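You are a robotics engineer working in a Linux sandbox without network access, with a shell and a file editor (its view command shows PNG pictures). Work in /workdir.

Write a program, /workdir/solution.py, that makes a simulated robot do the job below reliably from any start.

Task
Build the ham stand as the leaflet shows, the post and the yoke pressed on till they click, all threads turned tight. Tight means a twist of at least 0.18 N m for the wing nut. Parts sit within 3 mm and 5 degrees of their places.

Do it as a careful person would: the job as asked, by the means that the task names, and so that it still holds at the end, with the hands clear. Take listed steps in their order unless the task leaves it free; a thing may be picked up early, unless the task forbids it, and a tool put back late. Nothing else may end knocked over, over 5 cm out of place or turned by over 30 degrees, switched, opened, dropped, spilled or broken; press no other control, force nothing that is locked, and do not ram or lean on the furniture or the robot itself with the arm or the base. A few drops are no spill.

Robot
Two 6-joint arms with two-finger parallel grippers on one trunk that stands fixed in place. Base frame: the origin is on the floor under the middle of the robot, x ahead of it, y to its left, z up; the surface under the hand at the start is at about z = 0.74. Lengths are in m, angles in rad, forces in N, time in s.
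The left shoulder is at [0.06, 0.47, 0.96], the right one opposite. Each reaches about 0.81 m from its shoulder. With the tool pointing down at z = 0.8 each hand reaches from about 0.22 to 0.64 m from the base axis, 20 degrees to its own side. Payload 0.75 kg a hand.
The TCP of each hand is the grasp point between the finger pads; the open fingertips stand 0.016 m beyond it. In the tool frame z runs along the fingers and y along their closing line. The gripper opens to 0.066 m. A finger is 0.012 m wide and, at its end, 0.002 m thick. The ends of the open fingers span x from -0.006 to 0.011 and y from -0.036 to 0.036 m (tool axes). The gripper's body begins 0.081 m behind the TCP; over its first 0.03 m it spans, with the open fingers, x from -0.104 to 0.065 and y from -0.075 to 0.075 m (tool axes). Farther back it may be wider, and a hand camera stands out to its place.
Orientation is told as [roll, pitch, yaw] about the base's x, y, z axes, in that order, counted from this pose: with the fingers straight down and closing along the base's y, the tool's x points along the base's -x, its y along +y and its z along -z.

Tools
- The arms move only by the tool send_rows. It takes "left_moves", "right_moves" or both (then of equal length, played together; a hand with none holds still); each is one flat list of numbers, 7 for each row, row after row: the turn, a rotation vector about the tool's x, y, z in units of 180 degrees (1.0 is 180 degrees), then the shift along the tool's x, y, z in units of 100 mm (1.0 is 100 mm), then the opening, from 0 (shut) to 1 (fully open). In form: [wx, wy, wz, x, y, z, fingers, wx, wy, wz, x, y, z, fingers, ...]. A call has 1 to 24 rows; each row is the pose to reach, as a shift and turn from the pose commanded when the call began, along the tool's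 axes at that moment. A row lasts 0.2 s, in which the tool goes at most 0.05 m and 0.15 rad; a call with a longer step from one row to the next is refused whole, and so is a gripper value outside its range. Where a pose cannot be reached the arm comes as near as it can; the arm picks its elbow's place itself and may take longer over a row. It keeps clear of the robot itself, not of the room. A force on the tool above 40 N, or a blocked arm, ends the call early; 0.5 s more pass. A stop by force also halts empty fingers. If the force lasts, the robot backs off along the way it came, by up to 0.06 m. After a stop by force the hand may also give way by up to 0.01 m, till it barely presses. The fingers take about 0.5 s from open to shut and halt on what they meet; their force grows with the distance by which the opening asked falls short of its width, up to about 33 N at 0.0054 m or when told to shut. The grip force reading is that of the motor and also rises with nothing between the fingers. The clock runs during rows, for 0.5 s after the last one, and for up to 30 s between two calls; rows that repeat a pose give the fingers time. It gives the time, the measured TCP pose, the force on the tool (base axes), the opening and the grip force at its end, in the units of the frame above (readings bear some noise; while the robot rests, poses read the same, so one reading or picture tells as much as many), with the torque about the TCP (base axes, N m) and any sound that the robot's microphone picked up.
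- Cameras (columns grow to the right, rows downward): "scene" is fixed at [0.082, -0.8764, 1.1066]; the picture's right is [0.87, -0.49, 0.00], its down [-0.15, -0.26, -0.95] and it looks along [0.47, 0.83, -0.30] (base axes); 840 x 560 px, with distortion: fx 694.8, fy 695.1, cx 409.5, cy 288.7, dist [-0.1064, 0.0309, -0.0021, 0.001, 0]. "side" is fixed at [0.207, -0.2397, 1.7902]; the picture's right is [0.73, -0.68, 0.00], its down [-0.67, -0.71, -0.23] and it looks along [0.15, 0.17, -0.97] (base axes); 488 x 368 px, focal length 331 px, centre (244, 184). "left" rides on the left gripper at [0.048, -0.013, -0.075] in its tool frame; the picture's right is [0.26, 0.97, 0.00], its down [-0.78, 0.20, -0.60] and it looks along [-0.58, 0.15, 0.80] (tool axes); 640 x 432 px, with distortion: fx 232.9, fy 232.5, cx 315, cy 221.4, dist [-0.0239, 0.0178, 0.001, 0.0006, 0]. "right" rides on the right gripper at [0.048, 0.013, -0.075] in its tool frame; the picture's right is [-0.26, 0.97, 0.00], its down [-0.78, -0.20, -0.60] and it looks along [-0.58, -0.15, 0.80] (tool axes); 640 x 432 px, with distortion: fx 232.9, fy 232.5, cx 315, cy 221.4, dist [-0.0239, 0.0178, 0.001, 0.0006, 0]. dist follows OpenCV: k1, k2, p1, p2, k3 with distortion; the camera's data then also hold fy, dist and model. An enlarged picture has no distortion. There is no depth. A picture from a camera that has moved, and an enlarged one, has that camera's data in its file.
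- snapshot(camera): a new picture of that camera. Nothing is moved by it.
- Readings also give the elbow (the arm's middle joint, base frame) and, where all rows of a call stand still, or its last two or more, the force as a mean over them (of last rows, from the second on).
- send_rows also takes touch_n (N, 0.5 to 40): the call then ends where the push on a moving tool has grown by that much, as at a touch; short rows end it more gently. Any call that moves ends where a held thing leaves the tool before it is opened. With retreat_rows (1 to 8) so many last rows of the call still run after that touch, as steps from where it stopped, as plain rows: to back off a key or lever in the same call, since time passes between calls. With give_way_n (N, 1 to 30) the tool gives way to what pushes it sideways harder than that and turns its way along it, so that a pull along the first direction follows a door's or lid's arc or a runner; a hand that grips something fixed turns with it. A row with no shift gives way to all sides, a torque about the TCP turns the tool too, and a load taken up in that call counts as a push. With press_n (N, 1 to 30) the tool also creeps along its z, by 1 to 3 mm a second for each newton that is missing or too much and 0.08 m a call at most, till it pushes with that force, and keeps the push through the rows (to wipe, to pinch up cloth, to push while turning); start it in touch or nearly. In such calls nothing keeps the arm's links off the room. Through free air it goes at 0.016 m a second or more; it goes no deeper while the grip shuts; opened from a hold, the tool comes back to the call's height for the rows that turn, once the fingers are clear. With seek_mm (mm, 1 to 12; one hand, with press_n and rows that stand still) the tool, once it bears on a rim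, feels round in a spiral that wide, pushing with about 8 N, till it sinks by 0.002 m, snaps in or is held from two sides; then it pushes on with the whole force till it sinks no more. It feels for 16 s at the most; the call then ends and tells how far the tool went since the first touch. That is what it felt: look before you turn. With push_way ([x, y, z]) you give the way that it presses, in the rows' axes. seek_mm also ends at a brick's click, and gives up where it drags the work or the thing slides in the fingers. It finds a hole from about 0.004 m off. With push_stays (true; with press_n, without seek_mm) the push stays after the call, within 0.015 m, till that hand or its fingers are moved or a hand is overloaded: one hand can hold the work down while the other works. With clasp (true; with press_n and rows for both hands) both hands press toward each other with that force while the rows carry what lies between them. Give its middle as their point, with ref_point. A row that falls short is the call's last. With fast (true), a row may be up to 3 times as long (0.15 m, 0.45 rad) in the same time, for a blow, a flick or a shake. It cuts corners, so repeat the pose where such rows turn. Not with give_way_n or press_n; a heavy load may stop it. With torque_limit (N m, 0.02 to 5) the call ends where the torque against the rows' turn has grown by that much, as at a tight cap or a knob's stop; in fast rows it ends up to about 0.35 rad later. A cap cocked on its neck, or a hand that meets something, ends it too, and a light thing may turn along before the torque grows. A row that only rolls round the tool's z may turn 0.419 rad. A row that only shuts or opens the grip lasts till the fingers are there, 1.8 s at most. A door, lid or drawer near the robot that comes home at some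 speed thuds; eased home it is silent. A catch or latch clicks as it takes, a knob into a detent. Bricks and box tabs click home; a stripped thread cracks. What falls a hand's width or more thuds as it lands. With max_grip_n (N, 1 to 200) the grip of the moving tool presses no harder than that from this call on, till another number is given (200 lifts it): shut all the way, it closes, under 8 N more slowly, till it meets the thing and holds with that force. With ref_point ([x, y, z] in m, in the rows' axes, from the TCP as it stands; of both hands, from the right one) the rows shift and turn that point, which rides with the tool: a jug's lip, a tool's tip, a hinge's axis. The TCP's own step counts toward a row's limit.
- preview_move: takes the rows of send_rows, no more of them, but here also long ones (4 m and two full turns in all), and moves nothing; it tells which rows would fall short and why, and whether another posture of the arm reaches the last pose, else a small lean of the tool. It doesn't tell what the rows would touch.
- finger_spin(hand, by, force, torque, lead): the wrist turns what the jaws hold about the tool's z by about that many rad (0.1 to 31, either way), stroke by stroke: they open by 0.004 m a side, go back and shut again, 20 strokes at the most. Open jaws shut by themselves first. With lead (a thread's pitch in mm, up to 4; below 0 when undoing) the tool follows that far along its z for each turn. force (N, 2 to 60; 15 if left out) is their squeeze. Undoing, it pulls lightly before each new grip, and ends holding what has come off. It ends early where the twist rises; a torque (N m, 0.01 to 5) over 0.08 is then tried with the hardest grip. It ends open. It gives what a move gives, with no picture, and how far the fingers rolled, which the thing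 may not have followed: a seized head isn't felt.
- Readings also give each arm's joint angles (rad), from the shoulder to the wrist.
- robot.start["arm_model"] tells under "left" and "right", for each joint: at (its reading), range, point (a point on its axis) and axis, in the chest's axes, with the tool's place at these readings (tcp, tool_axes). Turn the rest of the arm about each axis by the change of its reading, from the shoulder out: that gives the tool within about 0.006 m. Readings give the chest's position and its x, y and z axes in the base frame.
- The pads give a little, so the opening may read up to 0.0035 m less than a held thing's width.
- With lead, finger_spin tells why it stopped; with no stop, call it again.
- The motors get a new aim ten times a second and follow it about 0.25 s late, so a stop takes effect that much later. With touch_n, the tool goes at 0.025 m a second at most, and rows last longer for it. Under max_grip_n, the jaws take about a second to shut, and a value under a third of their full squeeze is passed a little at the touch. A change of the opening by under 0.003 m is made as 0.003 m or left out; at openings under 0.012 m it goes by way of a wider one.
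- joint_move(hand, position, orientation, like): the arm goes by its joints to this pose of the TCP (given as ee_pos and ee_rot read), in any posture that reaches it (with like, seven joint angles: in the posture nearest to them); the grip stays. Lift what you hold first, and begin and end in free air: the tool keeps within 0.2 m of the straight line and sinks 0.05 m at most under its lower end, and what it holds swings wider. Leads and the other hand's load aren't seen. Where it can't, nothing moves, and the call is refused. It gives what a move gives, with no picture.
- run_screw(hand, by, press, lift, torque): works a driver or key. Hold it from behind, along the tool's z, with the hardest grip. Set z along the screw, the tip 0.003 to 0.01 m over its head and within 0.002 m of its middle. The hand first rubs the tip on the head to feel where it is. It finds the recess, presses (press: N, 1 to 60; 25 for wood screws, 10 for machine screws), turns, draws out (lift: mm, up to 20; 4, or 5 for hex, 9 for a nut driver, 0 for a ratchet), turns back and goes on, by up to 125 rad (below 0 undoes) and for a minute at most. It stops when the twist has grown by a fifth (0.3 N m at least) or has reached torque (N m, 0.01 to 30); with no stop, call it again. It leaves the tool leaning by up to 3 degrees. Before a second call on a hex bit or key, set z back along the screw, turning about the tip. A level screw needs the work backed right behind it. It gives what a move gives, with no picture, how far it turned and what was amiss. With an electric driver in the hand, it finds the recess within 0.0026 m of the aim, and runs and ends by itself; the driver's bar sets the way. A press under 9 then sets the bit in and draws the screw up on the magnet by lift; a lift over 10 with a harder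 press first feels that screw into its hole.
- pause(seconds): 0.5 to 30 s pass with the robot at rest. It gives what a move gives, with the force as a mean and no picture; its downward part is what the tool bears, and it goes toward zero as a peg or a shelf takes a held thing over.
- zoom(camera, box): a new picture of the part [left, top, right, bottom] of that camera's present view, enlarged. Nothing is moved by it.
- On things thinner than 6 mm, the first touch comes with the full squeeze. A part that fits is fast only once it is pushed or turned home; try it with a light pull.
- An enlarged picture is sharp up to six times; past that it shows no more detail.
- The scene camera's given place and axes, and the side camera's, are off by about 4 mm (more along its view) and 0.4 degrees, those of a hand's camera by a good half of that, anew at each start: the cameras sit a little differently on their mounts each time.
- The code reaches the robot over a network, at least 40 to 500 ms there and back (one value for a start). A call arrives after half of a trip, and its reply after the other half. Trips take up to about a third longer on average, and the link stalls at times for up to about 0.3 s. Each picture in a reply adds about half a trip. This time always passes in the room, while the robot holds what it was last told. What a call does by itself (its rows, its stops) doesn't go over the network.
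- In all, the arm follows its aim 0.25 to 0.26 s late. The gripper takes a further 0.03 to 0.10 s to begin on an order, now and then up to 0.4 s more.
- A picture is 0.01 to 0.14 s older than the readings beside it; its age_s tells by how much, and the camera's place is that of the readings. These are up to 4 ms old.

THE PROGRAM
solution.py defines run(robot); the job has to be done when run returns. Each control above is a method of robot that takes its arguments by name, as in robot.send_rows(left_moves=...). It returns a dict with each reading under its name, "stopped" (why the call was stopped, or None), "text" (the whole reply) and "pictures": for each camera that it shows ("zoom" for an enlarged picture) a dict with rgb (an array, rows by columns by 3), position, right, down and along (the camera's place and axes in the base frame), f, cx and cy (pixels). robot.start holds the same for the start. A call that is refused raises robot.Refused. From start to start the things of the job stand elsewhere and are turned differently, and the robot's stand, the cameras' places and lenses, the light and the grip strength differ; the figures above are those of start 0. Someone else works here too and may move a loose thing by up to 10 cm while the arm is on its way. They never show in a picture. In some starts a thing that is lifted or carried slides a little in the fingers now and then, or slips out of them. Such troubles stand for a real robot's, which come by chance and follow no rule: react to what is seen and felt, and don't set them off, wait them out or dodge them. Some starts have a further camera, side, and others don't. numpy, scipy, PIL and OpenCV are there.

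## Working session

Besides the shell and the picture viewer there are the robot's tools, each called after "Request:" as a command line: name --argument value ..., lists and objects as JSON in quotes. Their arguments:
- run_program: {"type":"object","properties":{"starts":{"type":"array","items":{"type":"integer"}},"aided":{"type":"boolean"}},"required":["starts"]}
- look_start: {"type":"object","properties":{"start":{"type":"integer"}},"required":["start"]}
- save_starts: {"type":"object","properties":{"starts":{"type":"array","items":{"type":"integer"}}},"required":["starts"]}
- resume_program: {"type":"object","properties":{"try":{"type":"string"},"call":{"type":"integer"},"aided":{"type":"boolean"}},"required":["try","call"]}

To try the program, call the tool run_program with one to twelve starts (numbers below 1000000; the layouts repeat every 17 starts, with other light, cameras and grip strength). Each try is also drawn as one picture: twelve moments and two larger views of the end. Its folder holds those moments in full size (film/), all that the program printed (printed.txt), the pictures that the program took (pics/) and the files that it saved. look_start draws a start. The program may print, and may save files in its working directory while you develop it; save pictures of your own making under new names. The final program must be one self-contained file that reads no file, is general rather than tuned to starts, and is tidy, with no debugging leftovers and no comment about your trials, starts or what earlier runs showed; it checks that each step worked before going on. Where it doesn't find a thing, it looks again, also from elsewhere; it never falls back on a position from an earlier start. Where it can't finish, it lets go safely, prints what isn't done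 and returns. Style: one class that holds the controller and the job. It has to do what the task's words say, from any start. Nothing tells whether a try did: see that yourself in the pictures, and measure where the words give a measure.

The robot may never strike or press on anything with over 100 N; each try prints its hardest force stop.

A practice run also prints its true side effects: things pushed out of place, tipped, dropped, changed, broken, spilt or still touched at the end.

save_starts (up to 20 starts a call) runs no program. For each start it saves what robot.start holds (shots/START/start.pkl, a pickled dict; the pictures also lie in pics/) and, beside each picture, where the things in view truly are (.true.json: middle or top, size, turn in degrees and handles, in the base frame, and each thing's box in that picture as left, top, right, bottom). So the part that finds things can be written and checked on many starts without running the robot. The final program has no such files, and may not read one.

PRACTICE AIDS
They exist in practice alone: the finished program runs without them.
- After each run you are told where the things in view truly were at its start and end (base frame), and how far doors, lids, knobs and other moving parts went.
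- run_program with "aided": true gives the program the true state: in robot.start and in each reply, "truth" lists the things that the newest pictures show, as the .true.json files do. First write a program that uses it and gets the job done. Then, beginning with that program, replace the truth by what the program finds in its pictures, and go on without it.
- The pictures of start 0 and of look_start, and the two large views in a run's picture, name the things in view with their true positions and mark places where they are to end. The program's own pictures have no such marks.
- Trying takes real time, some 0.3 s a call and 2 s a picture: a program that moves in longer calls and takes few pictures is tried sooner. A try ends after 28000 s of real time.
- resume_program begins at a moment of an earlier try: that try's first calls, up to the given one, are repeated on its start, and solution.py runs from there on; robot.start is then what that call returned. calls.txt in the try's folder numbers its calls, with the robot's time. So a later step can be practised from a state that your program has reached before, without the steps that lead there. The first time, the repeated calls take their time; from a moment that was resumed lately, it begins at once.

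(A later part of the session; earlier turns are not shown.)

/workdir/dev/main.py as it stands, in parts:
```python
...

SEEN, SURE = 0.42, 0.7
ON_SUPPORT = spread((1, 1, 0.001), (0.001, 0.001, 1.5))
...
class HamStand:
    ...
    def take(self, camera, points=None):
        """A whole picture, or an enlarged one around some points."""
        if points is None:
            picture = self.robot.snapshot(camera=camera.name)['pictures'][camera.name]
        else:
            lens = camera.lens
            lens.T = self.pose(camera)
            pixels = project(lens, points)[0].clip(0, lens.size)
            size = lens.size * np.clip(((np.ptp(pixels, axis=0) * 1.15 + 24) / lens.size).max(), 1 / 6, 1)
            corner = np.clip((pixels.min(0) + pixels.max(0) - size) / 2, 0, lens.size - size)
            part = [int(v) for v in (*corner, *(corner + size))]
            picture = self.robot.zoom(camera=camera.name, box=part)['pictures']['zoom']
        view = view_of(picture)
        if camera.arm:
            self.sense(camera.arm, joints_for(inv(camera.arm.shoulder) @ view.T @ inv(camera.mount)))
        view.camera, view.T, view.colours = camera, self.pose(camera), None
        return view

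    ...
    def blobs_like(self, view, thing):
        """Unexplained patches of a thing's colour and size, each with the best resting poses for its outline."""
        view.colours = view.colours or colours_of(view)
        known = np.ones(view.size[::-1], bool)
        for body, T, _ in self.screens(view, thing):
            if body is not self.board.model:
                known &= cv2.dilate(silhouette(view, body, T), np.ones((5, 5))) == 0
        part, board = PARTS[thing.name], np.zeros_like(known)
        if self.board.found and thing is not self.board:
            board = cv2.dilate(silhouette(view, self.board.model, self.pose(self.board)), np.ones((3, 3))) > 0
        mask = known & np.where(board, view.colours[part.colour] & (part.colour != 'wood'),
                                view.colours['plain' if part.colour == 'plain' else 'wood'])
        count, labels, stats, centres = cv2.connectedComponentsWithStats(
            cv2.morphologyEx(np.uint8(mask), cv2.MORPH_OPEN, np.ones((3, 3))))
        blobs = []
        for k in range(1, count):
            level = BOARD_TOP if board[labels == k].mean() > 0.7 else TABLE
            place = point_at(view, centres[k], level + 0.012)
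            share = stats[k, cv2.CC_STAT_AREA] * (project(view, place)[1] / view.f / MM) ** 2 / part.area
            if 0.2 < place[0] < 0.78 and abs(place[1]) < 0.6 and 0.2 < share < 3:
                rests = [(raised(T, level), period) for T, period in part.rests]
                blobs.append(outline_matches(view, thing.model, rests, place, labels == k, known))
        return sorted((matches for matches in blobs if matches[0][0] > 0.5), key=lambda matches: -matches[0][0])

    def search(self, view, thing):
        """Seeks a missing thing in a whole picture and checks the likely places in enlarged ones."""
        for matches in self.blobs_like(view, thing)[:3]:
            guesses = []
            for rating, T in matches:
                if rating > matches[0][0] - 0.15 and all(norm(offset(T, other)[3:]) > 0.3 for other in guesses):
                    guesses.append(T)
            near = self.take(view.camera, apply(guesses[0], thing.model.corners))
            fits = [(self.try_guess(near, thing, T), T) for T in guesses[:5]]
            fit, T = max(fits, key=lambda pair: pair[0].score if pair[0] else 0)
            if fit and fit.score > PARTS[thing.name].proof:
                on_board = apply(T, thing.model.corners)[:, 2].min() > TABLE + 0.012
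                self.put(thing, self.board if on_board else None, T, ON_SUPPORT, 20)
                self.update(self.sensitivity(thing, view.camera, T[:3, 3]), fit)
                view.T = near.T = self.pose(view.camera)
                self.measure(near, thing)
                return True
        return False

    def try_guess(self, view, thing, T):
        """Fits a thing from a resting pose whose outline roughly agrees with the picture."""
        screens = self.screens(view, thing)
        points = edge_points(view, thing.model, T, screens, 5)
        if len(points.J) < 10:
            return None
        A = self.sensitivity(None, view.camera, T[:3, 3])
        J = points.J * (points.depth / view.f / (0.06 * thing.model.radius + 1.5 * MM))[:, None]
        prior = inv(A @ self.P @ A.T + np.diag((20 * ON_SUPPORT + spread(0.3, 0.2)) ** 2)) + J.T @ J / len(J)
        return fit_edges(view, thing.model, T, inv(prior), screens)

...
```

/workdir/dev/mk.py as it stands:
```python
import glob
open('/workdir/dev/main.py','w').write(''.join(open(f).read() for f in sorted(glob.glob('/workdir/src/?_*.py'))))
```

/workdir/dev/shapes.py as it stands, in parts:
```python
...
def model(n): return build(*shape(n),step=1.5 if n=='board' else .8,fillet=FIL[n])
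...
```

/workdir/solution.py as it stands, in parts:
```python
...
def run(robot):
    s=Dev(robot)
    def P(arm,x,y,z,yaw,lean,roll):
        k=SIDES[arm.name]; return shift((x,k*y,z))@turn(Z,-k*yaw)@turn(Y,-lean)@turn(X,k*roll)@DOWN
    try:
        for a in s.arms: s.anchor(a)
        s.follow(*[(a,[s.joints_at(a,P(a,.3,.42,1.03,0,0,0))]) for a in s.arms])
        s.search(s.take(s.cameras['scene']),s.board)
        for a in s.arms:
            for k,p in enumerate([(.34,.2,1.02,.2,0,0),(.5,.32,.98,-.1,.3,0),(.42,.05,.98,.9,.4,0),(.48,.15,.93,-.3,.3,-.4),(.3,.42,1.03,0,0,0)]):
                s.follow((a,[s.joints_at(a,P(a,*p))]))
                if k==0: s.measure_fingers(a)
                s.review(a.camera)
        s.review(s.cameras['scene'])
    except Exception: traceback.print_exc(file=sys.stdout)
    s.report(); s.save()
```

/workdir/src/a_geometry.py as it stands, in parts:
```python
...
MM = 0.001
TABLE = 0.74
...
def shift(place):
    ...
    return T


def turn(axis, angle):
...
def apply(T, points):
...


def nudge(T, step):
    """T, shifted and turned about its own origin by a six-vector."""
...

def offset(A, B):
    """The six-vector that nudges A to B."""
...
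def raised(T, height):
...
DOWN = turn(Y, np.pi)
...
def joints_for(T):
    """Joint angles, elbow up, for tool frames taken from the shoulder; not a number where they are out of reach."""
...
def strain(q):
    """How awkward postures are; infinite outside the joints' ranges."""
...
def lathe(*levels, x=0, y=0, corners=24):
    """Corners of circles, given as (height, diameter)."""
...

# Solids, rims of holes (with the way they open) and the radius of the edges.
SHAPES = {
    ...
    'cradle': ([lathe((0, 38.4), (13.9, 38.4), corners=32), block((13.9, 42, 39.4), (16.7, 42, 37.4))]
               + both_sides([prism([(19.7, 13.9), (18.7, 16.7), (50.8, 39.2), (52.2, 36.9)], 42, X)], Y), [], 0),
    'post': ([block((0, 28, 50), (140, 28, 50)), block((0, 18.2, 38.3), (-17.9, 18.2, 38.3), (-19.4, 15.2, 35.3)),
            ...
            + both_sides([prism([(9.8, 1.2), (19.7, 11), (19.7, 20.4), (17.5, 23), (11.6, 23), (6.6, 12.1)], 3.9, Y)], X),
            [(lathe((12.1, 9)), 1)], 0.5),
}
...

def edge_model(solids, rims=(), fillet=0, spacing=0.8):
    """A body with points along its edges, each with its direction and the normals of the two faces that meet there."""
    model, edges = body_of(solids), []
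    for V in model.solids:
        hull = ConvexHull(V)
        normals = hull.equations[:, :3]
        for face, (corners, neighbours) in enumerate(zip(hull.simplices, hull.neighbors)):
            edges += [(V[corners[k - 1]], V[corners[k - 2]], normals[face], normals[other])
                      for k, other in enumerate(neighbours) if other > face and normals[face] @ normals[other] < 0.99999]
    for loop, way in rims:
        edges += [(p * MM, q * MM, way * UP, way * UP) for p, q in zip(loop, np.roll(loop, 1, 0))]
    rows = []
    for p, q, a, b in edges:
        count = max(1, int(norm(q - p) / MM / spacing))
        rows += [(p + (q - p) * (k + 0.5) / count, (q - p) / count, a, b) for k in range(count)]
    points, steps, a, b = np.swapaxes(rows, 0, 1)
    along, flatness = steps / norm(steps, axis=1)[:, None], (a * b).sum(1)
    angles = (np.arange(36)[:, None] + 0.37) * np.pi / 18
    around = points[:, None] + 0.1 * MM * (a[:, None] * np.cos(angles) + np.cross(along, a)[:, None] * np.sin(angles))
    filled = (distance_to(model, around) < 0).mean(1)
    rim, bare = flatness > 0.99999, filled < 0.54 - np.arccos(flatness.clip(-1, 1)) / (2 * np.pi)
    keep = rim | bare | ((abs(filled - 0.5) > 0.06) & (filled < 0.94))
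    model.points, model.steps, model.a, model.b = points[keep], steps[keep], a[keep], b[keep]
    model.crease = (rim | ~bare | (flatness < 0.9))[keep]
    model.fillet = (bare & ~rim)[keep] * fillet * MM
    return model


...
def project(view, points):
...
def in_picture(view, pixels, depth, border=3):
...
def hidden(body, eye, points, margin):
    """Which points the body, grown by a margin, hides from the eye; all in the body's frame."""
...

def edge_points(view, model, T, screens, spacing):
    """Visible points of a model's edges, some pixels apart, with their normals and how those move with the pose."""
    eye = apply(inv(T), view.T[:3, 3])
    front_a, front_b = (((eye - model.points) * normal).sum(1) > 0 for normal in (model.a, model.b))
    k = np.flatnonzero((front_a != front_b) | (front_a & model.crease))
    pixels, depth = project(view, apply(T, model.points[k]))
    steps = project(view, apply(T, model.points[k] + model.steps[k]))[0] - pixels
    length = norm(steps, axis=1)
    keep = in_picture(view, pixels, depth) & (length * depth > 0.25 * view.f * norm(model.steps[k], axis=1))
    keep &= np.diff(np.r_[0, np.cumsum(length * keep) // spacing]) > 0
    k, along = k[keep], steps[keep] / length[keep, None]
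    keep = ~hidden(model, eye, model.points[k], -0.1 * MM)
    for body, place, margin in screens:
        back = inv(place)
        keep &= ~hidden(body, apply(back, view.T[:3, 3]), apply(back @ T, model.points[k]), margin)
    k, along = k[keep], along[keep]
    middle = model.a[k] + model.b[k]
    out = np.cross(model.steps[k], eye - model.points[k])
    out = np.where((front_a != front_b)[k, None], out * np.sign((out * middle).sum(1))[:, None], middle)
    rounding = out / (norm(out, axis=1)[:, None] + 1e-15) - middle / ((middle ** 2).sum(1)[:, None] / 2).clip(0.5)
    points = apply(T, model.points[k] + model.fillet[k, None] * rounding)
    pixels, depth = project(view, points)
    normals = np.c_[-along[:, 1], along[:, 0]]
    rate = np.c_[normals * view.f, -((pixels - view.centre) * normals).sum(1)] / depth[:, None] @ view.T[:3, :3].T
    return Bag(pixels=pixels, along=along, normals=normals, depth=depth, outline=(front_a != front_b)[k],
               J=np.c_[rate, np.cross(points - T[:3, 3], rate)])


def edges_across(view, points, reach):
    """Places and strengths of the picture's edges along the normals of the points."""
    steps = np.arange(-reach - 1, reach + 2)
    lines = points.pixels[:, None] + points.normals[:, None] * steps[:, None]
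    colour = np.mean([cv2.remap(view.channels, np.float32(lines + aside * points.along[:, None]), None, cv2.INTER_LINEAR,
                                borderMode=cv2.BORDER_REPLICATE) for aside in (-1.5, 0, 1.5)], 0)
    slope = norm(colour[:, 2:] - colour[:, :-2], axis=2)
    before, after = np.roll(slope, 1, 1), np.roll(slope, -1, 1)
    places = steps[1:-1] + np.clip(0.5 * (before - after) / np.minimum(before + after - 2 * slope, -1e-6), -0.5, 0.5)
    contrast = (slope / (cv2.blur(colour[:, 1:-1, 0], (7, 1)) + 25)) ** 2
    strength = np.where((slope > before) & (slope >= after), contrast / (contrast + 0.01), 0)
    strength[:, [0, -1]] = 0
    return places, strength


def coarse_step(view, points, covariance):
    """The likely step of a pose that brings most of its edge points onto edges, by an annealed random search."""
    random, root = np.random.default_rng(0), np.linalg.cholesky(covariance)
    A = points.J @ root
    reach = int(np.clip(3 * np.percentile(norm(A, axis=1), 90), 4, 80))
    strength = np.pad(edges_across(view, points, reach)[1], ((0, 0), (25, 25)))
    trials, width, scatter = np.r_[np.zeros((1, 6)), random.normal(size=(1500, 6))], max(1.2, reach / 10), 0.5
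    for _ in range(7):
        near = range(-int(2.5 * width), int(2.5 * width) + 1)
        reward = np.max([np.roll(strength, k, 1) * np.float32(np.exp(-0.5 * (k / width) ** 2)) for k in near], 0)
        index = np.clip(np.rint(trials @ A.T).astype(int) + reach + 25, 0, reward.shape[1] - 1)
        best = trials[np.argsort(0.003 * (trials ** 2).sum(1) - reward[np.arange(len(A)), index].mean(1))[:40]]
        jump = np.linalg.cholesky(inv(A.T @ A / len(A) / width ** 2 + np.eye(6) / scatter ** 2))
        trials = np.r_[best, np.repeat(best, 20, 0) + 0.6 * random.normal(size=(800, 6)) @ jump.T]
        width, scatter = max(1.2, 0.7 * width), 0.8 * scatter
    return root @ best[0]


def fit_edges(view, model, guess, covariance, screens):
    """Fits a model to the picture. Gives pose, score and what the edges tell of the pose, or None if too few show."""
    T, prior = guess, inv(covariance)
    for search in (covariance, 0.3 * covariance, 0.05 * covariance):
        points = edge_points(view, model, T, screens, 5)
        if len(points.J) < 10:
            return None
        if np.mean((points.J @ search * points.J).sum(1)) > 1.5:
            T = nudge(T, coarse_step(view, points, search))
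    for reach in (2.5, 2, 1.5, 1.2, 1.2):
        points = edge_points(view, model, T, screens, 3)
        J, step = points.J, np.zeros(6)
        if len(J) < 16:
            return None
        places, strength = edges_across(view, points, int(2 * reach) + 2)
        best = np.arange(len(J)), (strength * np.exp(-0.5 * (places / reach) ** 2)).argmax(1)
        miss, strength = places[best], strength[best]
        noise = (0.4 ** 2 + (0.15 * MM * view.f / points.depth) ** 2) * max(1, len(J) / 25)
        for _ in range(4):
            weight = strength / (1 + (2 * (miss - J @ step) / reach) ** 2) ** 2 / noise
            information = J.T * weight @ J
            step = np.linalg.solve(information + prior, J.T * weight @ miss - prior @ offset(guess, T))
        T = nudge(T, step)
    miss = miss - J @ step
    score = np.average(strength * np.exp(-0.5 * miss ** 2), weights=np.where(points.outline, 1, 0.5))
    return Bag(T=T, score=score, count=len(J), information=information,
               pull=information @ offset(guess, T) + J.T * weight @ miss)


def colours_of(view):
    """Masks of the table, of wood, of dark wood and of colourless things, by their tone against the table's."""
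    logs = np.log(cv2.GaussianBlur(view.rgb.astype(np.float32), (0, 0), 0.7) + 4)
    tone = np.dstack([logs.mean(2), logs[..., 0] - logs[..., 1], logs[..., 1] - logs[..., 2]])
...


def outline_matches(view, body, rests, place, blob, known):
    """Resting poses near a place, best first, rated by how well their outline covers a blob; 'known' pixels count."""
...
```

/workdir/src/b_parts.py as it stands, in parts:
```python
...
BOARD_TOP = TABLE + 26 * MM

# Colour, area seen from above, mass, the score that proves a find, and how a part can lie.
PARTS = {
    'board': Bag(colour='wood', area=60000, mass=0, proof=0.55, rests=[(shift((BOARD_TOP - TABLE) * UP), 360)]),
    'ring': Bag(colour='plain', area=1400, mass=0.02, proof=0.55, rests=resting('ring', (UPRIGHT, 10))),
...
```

View /workdir/pics/a.png

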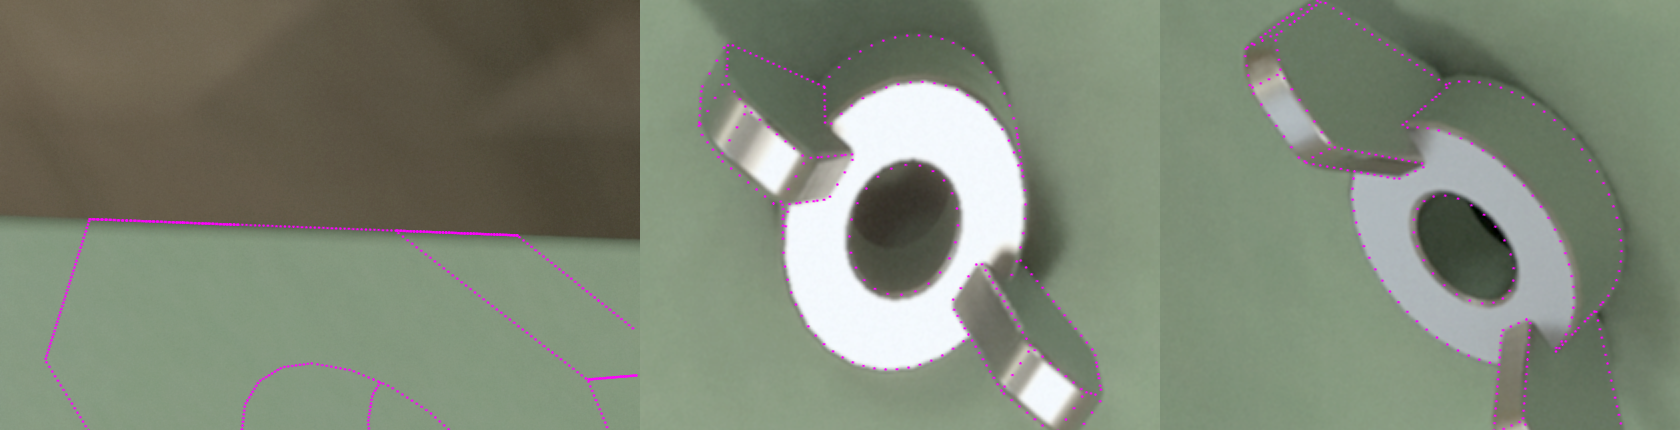

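```bash
cd /workdir; python3 - <<'E'
s=open('src/a_geometry.py').read()
a=s.index('def edge_points('); b=s.index('def edges_across(')
s=s[:a]+'''def edge_points(view, model, T, screens, spacing):
    """Visible points of a model's edges, some pixels apart, with their normals.

    J tells how they move along those with the pose, and then with the model's thickness and with its size.
    """
    eye = apply(inv(T), view.T[:3, 3])
    front_a, front_b = (((eye - model.points) * normal).sum(1) > 0 for normal in (model.a, model.b))
    outline = front_a != front_b
    k = np.r_[np.flatnonzero(outline), np.flatnonzero(front_a & front_b & model.crease)]
    pixels, depth = project(view, apply(T, model.points[k]))
    steps = project(view, apply(T, model.points[k] + model.steps[k]))[0] - pixels
    length = norm(steps, axis=1)
    keep = in_picture(view, pixels, depth) & (length * depth > 0.25 * view.f * norm(model.steps[k], axis=1))
    keep &= np.diff(np.r_[0, np.cumsum(length * keep) // (spacing / 2)]) > 0
    keep[keep] = ~hidden(model, eye, model.points[k[keep]], -0.1 * MM)
    keep = np.flatnonzero(keep)[np.unique(pixels[keep] // spacing @ [1, 1000], return_index=True)[1]]
    for body, place, margin in screens:
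        back = inv(place)
        keep = keep[~hidden(body, apply(back, view.T[:3, 3]), apply(back @ T, model.points[k[keep]]), margin)]
    k, along = k[keep], steps[keep] / length[keep, None]
    middle = model.a[k] + model.b[k]
    out = np.cross(model.steps[k], eye - model.points[k])
    out = np.where(outline[k, None], out * np.sign((out * middle).sum(1))[:, None], middle)
    out /= norm(out, axis=1)[:, None] + 1e-15
    rounding = out - middle / ((middle ** 2).sum(1)[:, None] / 2).clip(0.5)
    points = apply(T, model.points[k] + model.fillet[k, None] * rounding)
    pixels, depth = project(view, points)
    normals = np.c_[-along[:, 1], along[:, 0]]
    rate = np.c_[normals * view.f, -((pixels - view.centre) * normals).sum(1)] / depth[:, None] @ view.T[:3, :3].T
    growth = [(rate @ T[:3, :3] * way).sum(1) for way in (out, (model.points[k] - model.centre) / model.radius)]
    return Bag(pixels=pixels, along=along, normals=normals, depth=depth, outline=outline[k],
               J=np.c_[rate, np.cross(points - T[:3, 3], rate), np.transpose(growth)])


'''+s[b:]
s=s.replace("    A = points.J @ root\n","    A = points.J[:, :6] @ root\n")
a=s.index('def fit_edges('); b=s.index('def colours_of(')
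s=s[:a]+'''def fit_edges(view, model, guess, covariance, screens):
    """Fits a model to the picture. Gives pose, score and what the edges tell of the pose, or None if too few show."""
    T, prior = guess, inv(covariance)
    for search in (covariance, 0.3 * covariance, 0.05 * covariance):
        points = edge_points(view, model, T, screens, 5)
        if len(points.J) < 10:
            return None
        if np.mean((points.J[:, :6] @ search * points.J[:, :6]).sum(1)) > 1.5:
            T = nudge(T, coarse_step(view, points, search))
    for reach in (2.5, 2, 1.5, 1.2, 1.2):
        points = edge_points(view, model, T, screens, 3.5)
        J, K, left = points.J[:, :6], points.J[:, 6:], 0
        if len(J) < 14:
            return None
        places, strength = edges_across(view, points, int(2 * reach) + 2)
        best = np.arange(len(J)), (strength * np.exp(-0.5 * (places / reach) ** 2)).argmax(1)
        miss, strength = places[best], strength[best]
        noise = (0.4 ** 2 + (0.15 * MM * view.f / points.depth) ** 2) * max(1, len(J) / 25)
        left = miss
        for _ in range(4):
            weight = strength / (1 + (2 * left / reach) ** 2) ** 2 / noise
            growth = np.linalg.solve(K.T * weight @ K + np.eye(2) / (0.2 * MM) ** 2, K.T * weight)
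            gather = J.T * weight - J.T * weight @ K @ growth
            step = np.linalg.solve(gather @ J + prior, gather @ miss - prior @ offset(guess, T))
            left = miss - J @ step - K @ (growth @ (miss - J @ step))
        pull = gather @ (miss + J @ offset(guess, T))
        T = nudge(T, step)
    score = np.average(strength * np.exp(-0.5 * left ** 2), weights=np.where(points.outline, 1, 0.5))
    return Bag(T=T, score=score / model.clarity, count=len(J), information=gather @ J, pull=pull)


'''+s[b:]
s=s.replace("J, K, left = points.J[:, :6], points.J[:, 6:], 0","J, K = points.J[:, :6], points.J[:, 6:]")
s=s.replace("def edge_model(solids, rims=(), fillet=0, spacing=0.8):","def edge_model(solids, rims=(), fillet=0, clarity=1, spacing=0.6):")
s=s.replace("    model.crease = (rim","    model.clarity, model.crease = clarity, (rim")
s=s.replace("# Solids, rims of holes (with the way they open) and the radius of the edges.","# Solids, rims of holes (with the way they open), the radius of the edges and, for mirroring metal, how well they show.")
s=s.replace("(52.2, 36.9)], 42, X)], Y), [], 0),","(52.2, 36.9)], 42, X)], Y), [], 0, 0.85),").replace("[(lathe((12.1, 9)), 1)], 0.5),","[(lathe((12.1, 9)), 1)], 0.5, 0.75),")
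open('src/a_geometry.py','w').write(s)

s=open('src/c_state.py').read()
s=s.replace("""            pixels = project(lens, points)[0].clip(0, lens.size)
            size = lens.size * np.clip(((np.ptp(pixels, axis=0) * 1.15 + 24) / lens.size).max(), 1 / 6, 1)
""","""            pixels, depth = project(lens, points)
            pixels, least = pixels.clip(0, lens.size), max(1 / 6, lens.f * FINEST / max(np.median(depth), 0.05))
            size = lens.size * min(1, max(least, *(np.ptp(pixels, axis=0) * 1.15 + 24) / lens.size))
""")
s=s.replace("SEEN, SURE = 0.42, 0.7","SEEN, PROVEN, SURE = 0.42, 0.55, 0.7\nFINEST = 0.33 * MM")
s=s.replace("PARTS[thing.name].proof","PROVEN")
s=s.replace("J = points.J * (points.depth / view.f / (0.06 * thing.model.radius + 1.5 * MM))[:, None]","J = points.J[:, :6] * (points.depth / view.f / (0.05 * thing.model.radius + 2.5 * MM))[:, None]")
s=s.replace("rating > matches[0][0] - 0.15","rating > matches[0][0] - 0.2").replace("guesses[:5]","guesses[:8]")
s=s.replace("""            level = BOARD_TOP if board[labels == k].mean() > 0.7 else TABLE
""","""            blob = labels == k
            level = BOARD_TOP if board[blob].mean() > 0.7 else TABLE
""")
s=s.replace("""            if 0.2 < place[0] < 0.78 and abs(place[1]) < 0.6 and 0.2 < share < 3:
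                rests = [(raised(T, level), period) for T, period in part.rests]
                blobs.append(outline_matches(view, thing.model, rests, place, labels == k, known))
""","""            if 0.2 < place[0] < 0.8 and abs(place[1]) < 0.62 and 0.2 < share < 3:
                away = cv2.distanceTransform(np.uint8(~blob), cv2.DIST_L2, 3)
                around = known & (away > 2) & (away < 6)
                if (around & (view.colours['table'] | board)).sum() > 0.5 * around.sum():
                    rests = [(raised(T, level), period) for T, period in part.rests]
                    blobs.append(outline_matches(view, thing.model, rests, place, blob, known))
""")
s=s.replace("matches[0][0] > 0.5)","matches[0][0] > 0.6)")
open('src/c_state.py','w').write(s)
s=open('src/b_parts.py').read()
s=s.replace(" proof=0.55,","").replace("mass, the score that proves a find, and how","mass and how")
open('src/b_parts.py','w').write(s)
s=open('solution.py').read()
s=s.replace("[(.34,.2,1.02,.2,0,0),(.5,.32,.98,-.1,.3,0),(.42,.05,.98,.9,.4,0),(.48,.15,.93,-.3,.3,-.4),(.3,.42,1.03,0,0,0)]","[(.46,.06,1.03,.3,.45,0),(.46,.16,.96,-.5,.4,-.35),(.56,.33,1.0,.1,.35,0),(.36,.34,1.02,.7,.15,0)]")
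open('solution.py','w').write(s)
E
python3 dev/mk.py; cd dev; python3 u2.py | grep -v png; python3 - <<'E'
from main import *
np.set_printoptions(precision=2,suppress=True)
for p in [(.46,.06,1.03,.3,.45,0),(.46,.16,.96,-.5,.4,-.35),(.56,.33,1.0,.1,.35,0),(.36,.34,1.02,.7,.15,0)]:
    x,y,z,yaw,lean,roll=p; q=joints_for(shift((x-.06,y-.47,z-.96))@turn(Z,-yaw)@turn(Y,-lean)@turn(X,roll)@DOWN); print(q,strain(q))
E
```

```text
1292.2 [1.56 0.99 0.56] [58.88 16.85 19.78] [1.03 1.32 0.55]
0.31339193499899476 395
0.653058841029325 6020.324416459223
0.6265691733456912 5304.653980941597
[-0.88  0.51  1.    0.25  1.25 -0.61] 0.0
[-0.75  0.26  1.66  0.35  0.78 -1.38] 0.0
[-0.3   0.33  1.36  0.08  1.11 -0.22] 0.0
[-0.38 -0.19  1.92 -0.05  1.27  0.33] 0.0
```

Request:
run_program --starts '[3,9]'

```text
start 3: the program ran to its end; ended at 56 s after 44 calls; force stops 0; side effects: none; picture: runs/010_start3/film.png
truly, at the start (base frame, m): ham stand board middle [0.612, -0.068, 0.764], turned -90.0 degrees; glide ring middle [0.316, 0.121, 0.744], turned -98.0 degrees; swivel cradle middle [0.403, 0.264, 0.76], turned -103.0 degrees; wooden brace middle [0.446, 0.131, 0.749], turned -102.0 degrees; clamp bar middle [0.637, -0.352, 0.747], turned 165.0 degrees; wooden post middle [0.455, -0.111, 0.754], turned 80.0 degrees; hoof yoke middle [0.434, -0.242, 0.756], turned 27.0 degrees; wing nut middle [0.59, 0.185, 0.751], turned 39.0 degrees; wing nut middle [0.505, 0.35, 0.751], turned -102.0 degrees; sealing ring middle [0.425, -0.49, 0.76], turned 90.0 degrees; folded blue t-shirt middle [0.45, 0.525, 0.771], turned -89.0 degrees; star disc middle [0.51, -0.49, 0.761], turned 90.0 degrees; folded white t-shirt middle [0.46, 0.529, 0.75], turned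 -91.0 degrees; disc board middle [0.51, -0.49, 0.749], turned -90.0 degrees
truly, at the end (base frame, m): ham stand board middle [0.612, -0.068, 0.764], turned -90.0 degrees; glide ring middle [0.316, 0.121, 0.744], turned -98.0 degrees; swivel cradle middle [0.403, 0.264, 0.76], turned -103.0 degrees; wooden brace middle [0.446, 0.131, 0.749], turned -102.0 degrees; clamp bar middle [0.637, -0.352, 0.747], turned 165.0 degrees; wooden post middle [0.455, -0.111, 0.754], turned 80.0 degrees; hoof yoke middle [0.434, -0.242, 0.756], turned 27.0 degrees; wing nut middle [0.59, 0.185, 0.751], turned 39.0 degrees; wing nut middle [0.505, 0.35, 0.751], turned -102.0 degrees; sealing ring middle [0.425, -0.49, 0.76], turned 90.0 degrees; folded blue t-shirt middle [0.45, 0.525, 0.771], turned -89.0 degrees; star disc middle [0.51, -0.49, 0.761], turned 90.0 degrees; folded white t-shirt middle [0.46, 0.529, 0.75], turned -91.0 degrees; disc board middle [0.51, -0.49, 0.749], turned -90.0 degrees; ribbon disc middle [0.595, -0.49, 0.761], turned 90.0 degrees; handle knob middle [0.415, -0.62, 0.749], turned 90.0 degrees

start 9: the program ran to its end; ended at 58 s after 51 calls; force stops 0; side effects: none; picture: runs/010_start9/film.png
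truly, at the start (base frame, m): ham stand board middle [0.546, -0.02, 0.764], turned 84.0 degrees; glide ring middle [0.327, 0.372, 0.744], turned -146.0 degrees; swivel cradle middle [0.599, 0.351, 0.76], turned 112.0 degrees; wooden brace middle [0.356, 0.161, 0.749], turned -124.0 degrees; clamp bar middle [0.665, -0.305, 0.747], turned -89.0 degrees; wooden post middle [0.363, -0.116, 0.754], turned -86.0 degrees; hoof yoke middle [0.428, -0.293, 0.756], turned 134.0 degrees; wing nut middle [0.463, 0.312, 0.751], turned -98.0 degrees; wing nut middle [0.592, 0.259, 0.751], turned 151.0 degrees; sealing ring middle [0.375, -0.39, 0.76], turned 90.0 degrees
truly, at the end (base frame, m): ham stand board middle [0.546, -0.02, 0.764], turned 84.0 degrees; glide ring middle [0.327, 0.372, 0.744], turned -146.0 degrees; swivel cradle middle [0.599, 0.351, 0.76], turned 112.0 degrees; wooden brace middle [0.356, 0.161, 0.749], turned -124.0 degrees; clamp bar middle [0.665, -0.305, 0.747], turned -89.0 degrees; wooden post middle [0.363, -0.116, 0.754], turned -86.0 degrees; hoof yoke middle [0.428, -0.293, 0.756], turned 134.0 degrees; wing nut middle [0.463, 0.312, 0.751], turned -98.0 degrees; wing nut middle [0.592, 0.259, 0.751], turned 151.0 degrees; sealing ring middle [0.375, -0.39, 0.76], turned 90.0 degrees; star disc middle [0.46, -0.39, 0.761], turned 90.0 degrees; disc board middle [0.46, -0.39, 0.749], turned -90.0 degrees; ribbon disc middle [0.545, -0.39, 0.761], turned 90.0 degrees; handle knob middle [0.365, -0.52, 0.749], turned 90.0 degrees; folded blue t-shirt middle [0.4, 0.625, 0.771], turned -89.0 degrees; churro press foot middle [0.495, -0.59, 0.758], turned 90.0 degrees
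```

```bash
cd /workdir; for d in $(ls -d runs/* | tail -2); do grep -c guess $d/log.txt; grep "MOVED\|REJ\|thing\|arm\|blobs.*(\| scene " $d/log.txt | cut -c1-150; done
```

```text
123
[4 6s r6]   blobs v4 board [(0.97, [0.6, -0.06])]
[5 6s r9]    v5 scene board 0.90 n 974 d [ 0.1 -0.1  0.1  0.  -0.  -0.2] m2 0 
[9 11s r15]   blobs v9 cradle [(0.76, [0.63, -0.32])]
[10 11s r17]   blobs v9 post [(0.8, [0.61, -0.47])]
[11 11s r20]   blobs v9 brace [(0.9, [0.61, -0.49])]
[12 11s r22]   blobs v9 yoke [(0.83, [0.55, -0.48])]
[13 11s r25]   blobs v9 bar [(0.89, [0.63, -0.35])]
[14 11s r26]   blobs v9 nut [(0.79, [0.58, 0.19])]
[17 22s r32]   blobs v17 cradle [(0.89, [0.39, 0.26]), (0.72, [0.44, 0.47])]
[18 22s r34]   blobs v17 nut [(0.74, [0.5, 0.36])]
[27 35s r48]   blobs v27 ring [(0.72, [0.53, 0.47])]
[28 35s r49]   blobs v27 post [(0.64, [0.45, -0.16])]
[29 35s r51]   blobs v27 brace [(0.67, [0.45, -0.3])]
[30 35s r53]   blobs v27 yoke [(0.62, [0.43, -0.23])]
[33 42s r59]   blobs v33 brace [(0.88, [0.49, -0.49]), (0.81, [0.45, -0.28])]
[35 42s r64]   blobs v33 yoke [(0.92, [0.4, -0.26]), (0.8, [0.49, -0.45])]
[38 50s r70]   blobs v38 brace [(0.8, [0.55, -0.49])]
[42 54s r77]    v42 scene board 0.91 n 322 d [-0.  -0.1  0.   0.  -0.  -0. ] m2 0 
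[42 54s r77]    v42 scene cradle 0.85 n 64 d [ 0.3  0.1 -1.4 -0.1 -0.1  0.1] m2 4 
[42 54s r77]    v42 scene post 0.66 0.76 n 120 d [-0.2 -3.3 -0.1  0.   0.  -0.2] m2 2 MOVED
[42 54s r77]    v42 scene yoke 0.75 n 168 d [ 0.1 -0.9 -0.9  0.1 -0.1  0.1] m2 11 
[42 54s r77]    v42 scene bar 0.89 n 113 d [-0.2 -0.6 -0.3  0.   0.  -0. ] m2 6 
[42 54s r77]    v42 scene nut 0.76 n 19 d [ 0.1 -0.1 -0.2 -0.   0.  -0.1] m2 2 
[42 54s r77]   blobs v42 ring [(0.97, [0.31, 0.12])]
[43 54s r79]    v43 scene ring 0.80 n 163 d [-0.  -0.   0.   0.   0.  -0.2] m2 1 
[43 54s r79]   blobs v42 brace [(0.9, [0.41, 0.14]), (0.88, [0.61, -0.49])]
[44 54s r82]    v44 scene brace 0.86 n 353 d [-0.   0.1 -0.   0.  -0.   0.1] m2 0 
[44 54s r82] thing board True [606.6 -65.1 765.8] yaw -89.4 tilt 0.2
[44 54s r82] thing ring True [309.  121.7 744.3] yaw -4.1 tilt 0.1
[44 54s r82] thing cradle True [394.7 265.3 759.5] yaw 77.3 tilt 0.1
[44 54s r82] thing post True [ 449.3 -110.3  754. ] yaw 48.9 tilt 90.0
[44 54s r82] thing brace True [438.6 131.2 749. ] yaw -102.0 tilt 90.0
[44 54s r82] thing yoke True [ 428.8 -240.7  755.9] yaw -25.6 tilt 90.0
[44 54s r82] thing bar True [ 632.  -349.5  746.9] yaw 165.8 tilt 0.0
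[44 54s r82] thing nut True [581.8 187.7 751.5] yaw 39.3 tilt 0.0
[44 54s r82] thing nut True [496.1 352.7 751.5] yaw 78.6 tilt 0.0
[44 54s r82] arm left [-0.18 -0.28  0.19  0.46  1.19  1.03  0.    0.03  0.02 -0.03 -0.02  0.  ] base [-0.73 -0.18  0.71  0.94  0.09 -0.19] tool [-0.27
[44 54s r82] arm right [-0.43 -0.69  0.26  3.15 -0.65  5.47  0.    0.01  0.06  0.02 -0.02  0.  ] base [-1.36 -1.57 -0.64  0.59  2.06 -0.47] tool [ 0.0
155
[4 6s r6]   blobs v4 board [(0.88, [0.55, -0.04])]
[5 6s r9]    v5 scene board 0.89 n 885 d [-0.3  0.4  0.3 -0.   0.  -0.2] m2 0 
[9 12s r15]   blobs v9 ring [(0.71, [0.46, 0.33]), (0.61, [0.63, -0.31])]
[11 12s r16]   blobs v9 cradle [(0.92, [0.6, 0.35]), (0.75, [0.64, -0.29])]
[12 12s r18]   blobs v9 post [(0.81, [0.56, -0.37])]
[13 12s r20]   blobs v9 brace [(0.92, [0.56, -0.39])]
[14 12s r22]   blobs v9 yoke [(0.84, [0.51, -0.39])]
[15 12s r24]   blobs v9 bar [(0.92, [0.66, -0.3]), (0.61, [0.46, 0.36])]
[16 12s r26]   blobs v9 nut [(0.82, [0.46, 0.32]), (0.72, [0.6, 0.26])]
[17 12s r27]   blobs v9 nut [(0.72, [0.6, 0.26]), (0.7, [0.46, 0.35])]
[20 22s r31]    v20 left nut 0.69 0.78 n 36 d [-1.2 -0.   0.   0.  -0.   1. ] m2 0 MOVED
[20 22s r31]   blobs v20 ring [(0.86, [0.44, 0.56])]
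[25 28s r39]   blobs v25 ring [(0.92, [0.33, 0.37]), (0.61, [0.23, 0.2])]
[26 28s r40]   blobs v25 post [(0.83, [0.22, -0.03]), (0.78, [0.33, 0.18])]
[28 28s r44]   blobs v25 brace [(0.92, [0.33, 0.18])]
[33 36s r51]   blobs v33 post [(0.76, [0.57, -0.48])]
[34 36s r53]   blobs v33 yoke [(0.81, [0.55, -0.38])]
[37 42s r59]   blobs v37 post [(0.74, [0.46, -0.27])]
[40 46s r64]   blobs v40 post [(0.71, [0.52, -0.28])]
[41 46s r66]   blobs v40 yoke [(0.82, [0.57, -0.35])]
[44 51s r72]   blobs v44 post [(0.92, [0.37, -0.18]), (0.75, [0.41, -0.32]), (0.74, [0.23, 0.06]), (0.67, [0.53, -0.69])]
[47 51s r78]   blobs v44 yoke [(0.89, [0.45, -0.32]), (0.88, [0.36, -0.14]), (0.71, [0.48, -0.61])]
[49 51s r82]    v49 scene board 0.88 n 281 d [-0.1  0.2  0.1 -0.   0.  -0.2] m2 2 
[49 51s r82]    v49 scene ring 0.76 n 58 d [ 1.2  1.6 -0.8 -0.1 -0.1 -0.3] m2 5 
[49 51s r82]    v49 scene cradle 0.71 n 128 d [ 0.   0.1 -0.1 -0.   0.  -0. ] m2 0 
[49 51s r82]    v49 scene brace 0.74 n 89 d [ 0.1  0.4 -0.4  0.  -0.1 -0. ] m2 4 
[49 51s r82]    v49 scene yoke 0.66 0.73 n 80 d [-0.1  0.2 -0.5  0.  -0.1 -0.1] m2 4 
[49 51s r82]    v49 scene bar 0.72 n 49 d [ 0.1  0.3 -0.7  0.   0.1  0. ] m2 12 
[49 51s r83]    v49 scene nut 0.77 n 43 d [ 0.3  0.2 -0.2 -0.   0.   0.1] m2 4 
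[49 51s r83]    v49 scene nut 0.74 n 31 d [ 0.1  0.2  0.  -0.   0.  -0.2] m2 2 
[49 51s r83]   blobs v49 post [(0.88, [0.49, -0.55]), (0.85, [0.35, -0.05]), (0.69, [0.55, -0.36])]
[51 51s r87]    v51 scene post 0.68 0.68 n 563 d [ 0.  -0.2 -0.1  0.  -0.   0.1] m2 1 
[51 51s r88] thing board True [546.7 -18.6 765.8] yaw 84.1 tilt 0.0
[51 51s r88] thing ring True [326.2 374.8 744.3] yaw -2.7 tilt 0.0
[51 51s r88] thing cradle True [598.9 353.5 759.6] yaw 112.2 tilt 0.0
[51 51s r88] thing post True [ 362.3 -111.2  754. ] yaw -86.9 tilt 89.9
[51 51s r88] thing brace True [354.7 163.9 749. ] yaw -124.4 tilt 90.0
[51 51s r88] thing yoke True [ 428.4 -292.   756. ] yaw -124.3 tilt 90.0
[51 51s r88] thing bar True [ 665.1 -303.5  746.9] yaw 91.1 tilt 0.0
[51 51s r88] thing nut True [462.1 314.1 751.4] yaw 82.9 tilt 0.0
[51 51s r88] thing nut True [592.  261.2 751.5] yaw -29.0 tilt 0.0
[51 51s r88] arm left [ 1.38  0.58 -0.27 -2.87  2.57 -1.84  0.   -0.02 -0.1   0.03  0.05  0.  ] base [ 2.69  1.03  1.36 -2.06  0.89  1.51] tool [-0.35
[51 51s r88] arm right [ 0.22 -0.94 -0.08  1.06  0.32  1.82  0.    0.07 -0.04  0.   -0.01  0.  ] base [-1.11  0.02  1.53  0.59 -0.33  0.24] tool [ 0.3
```

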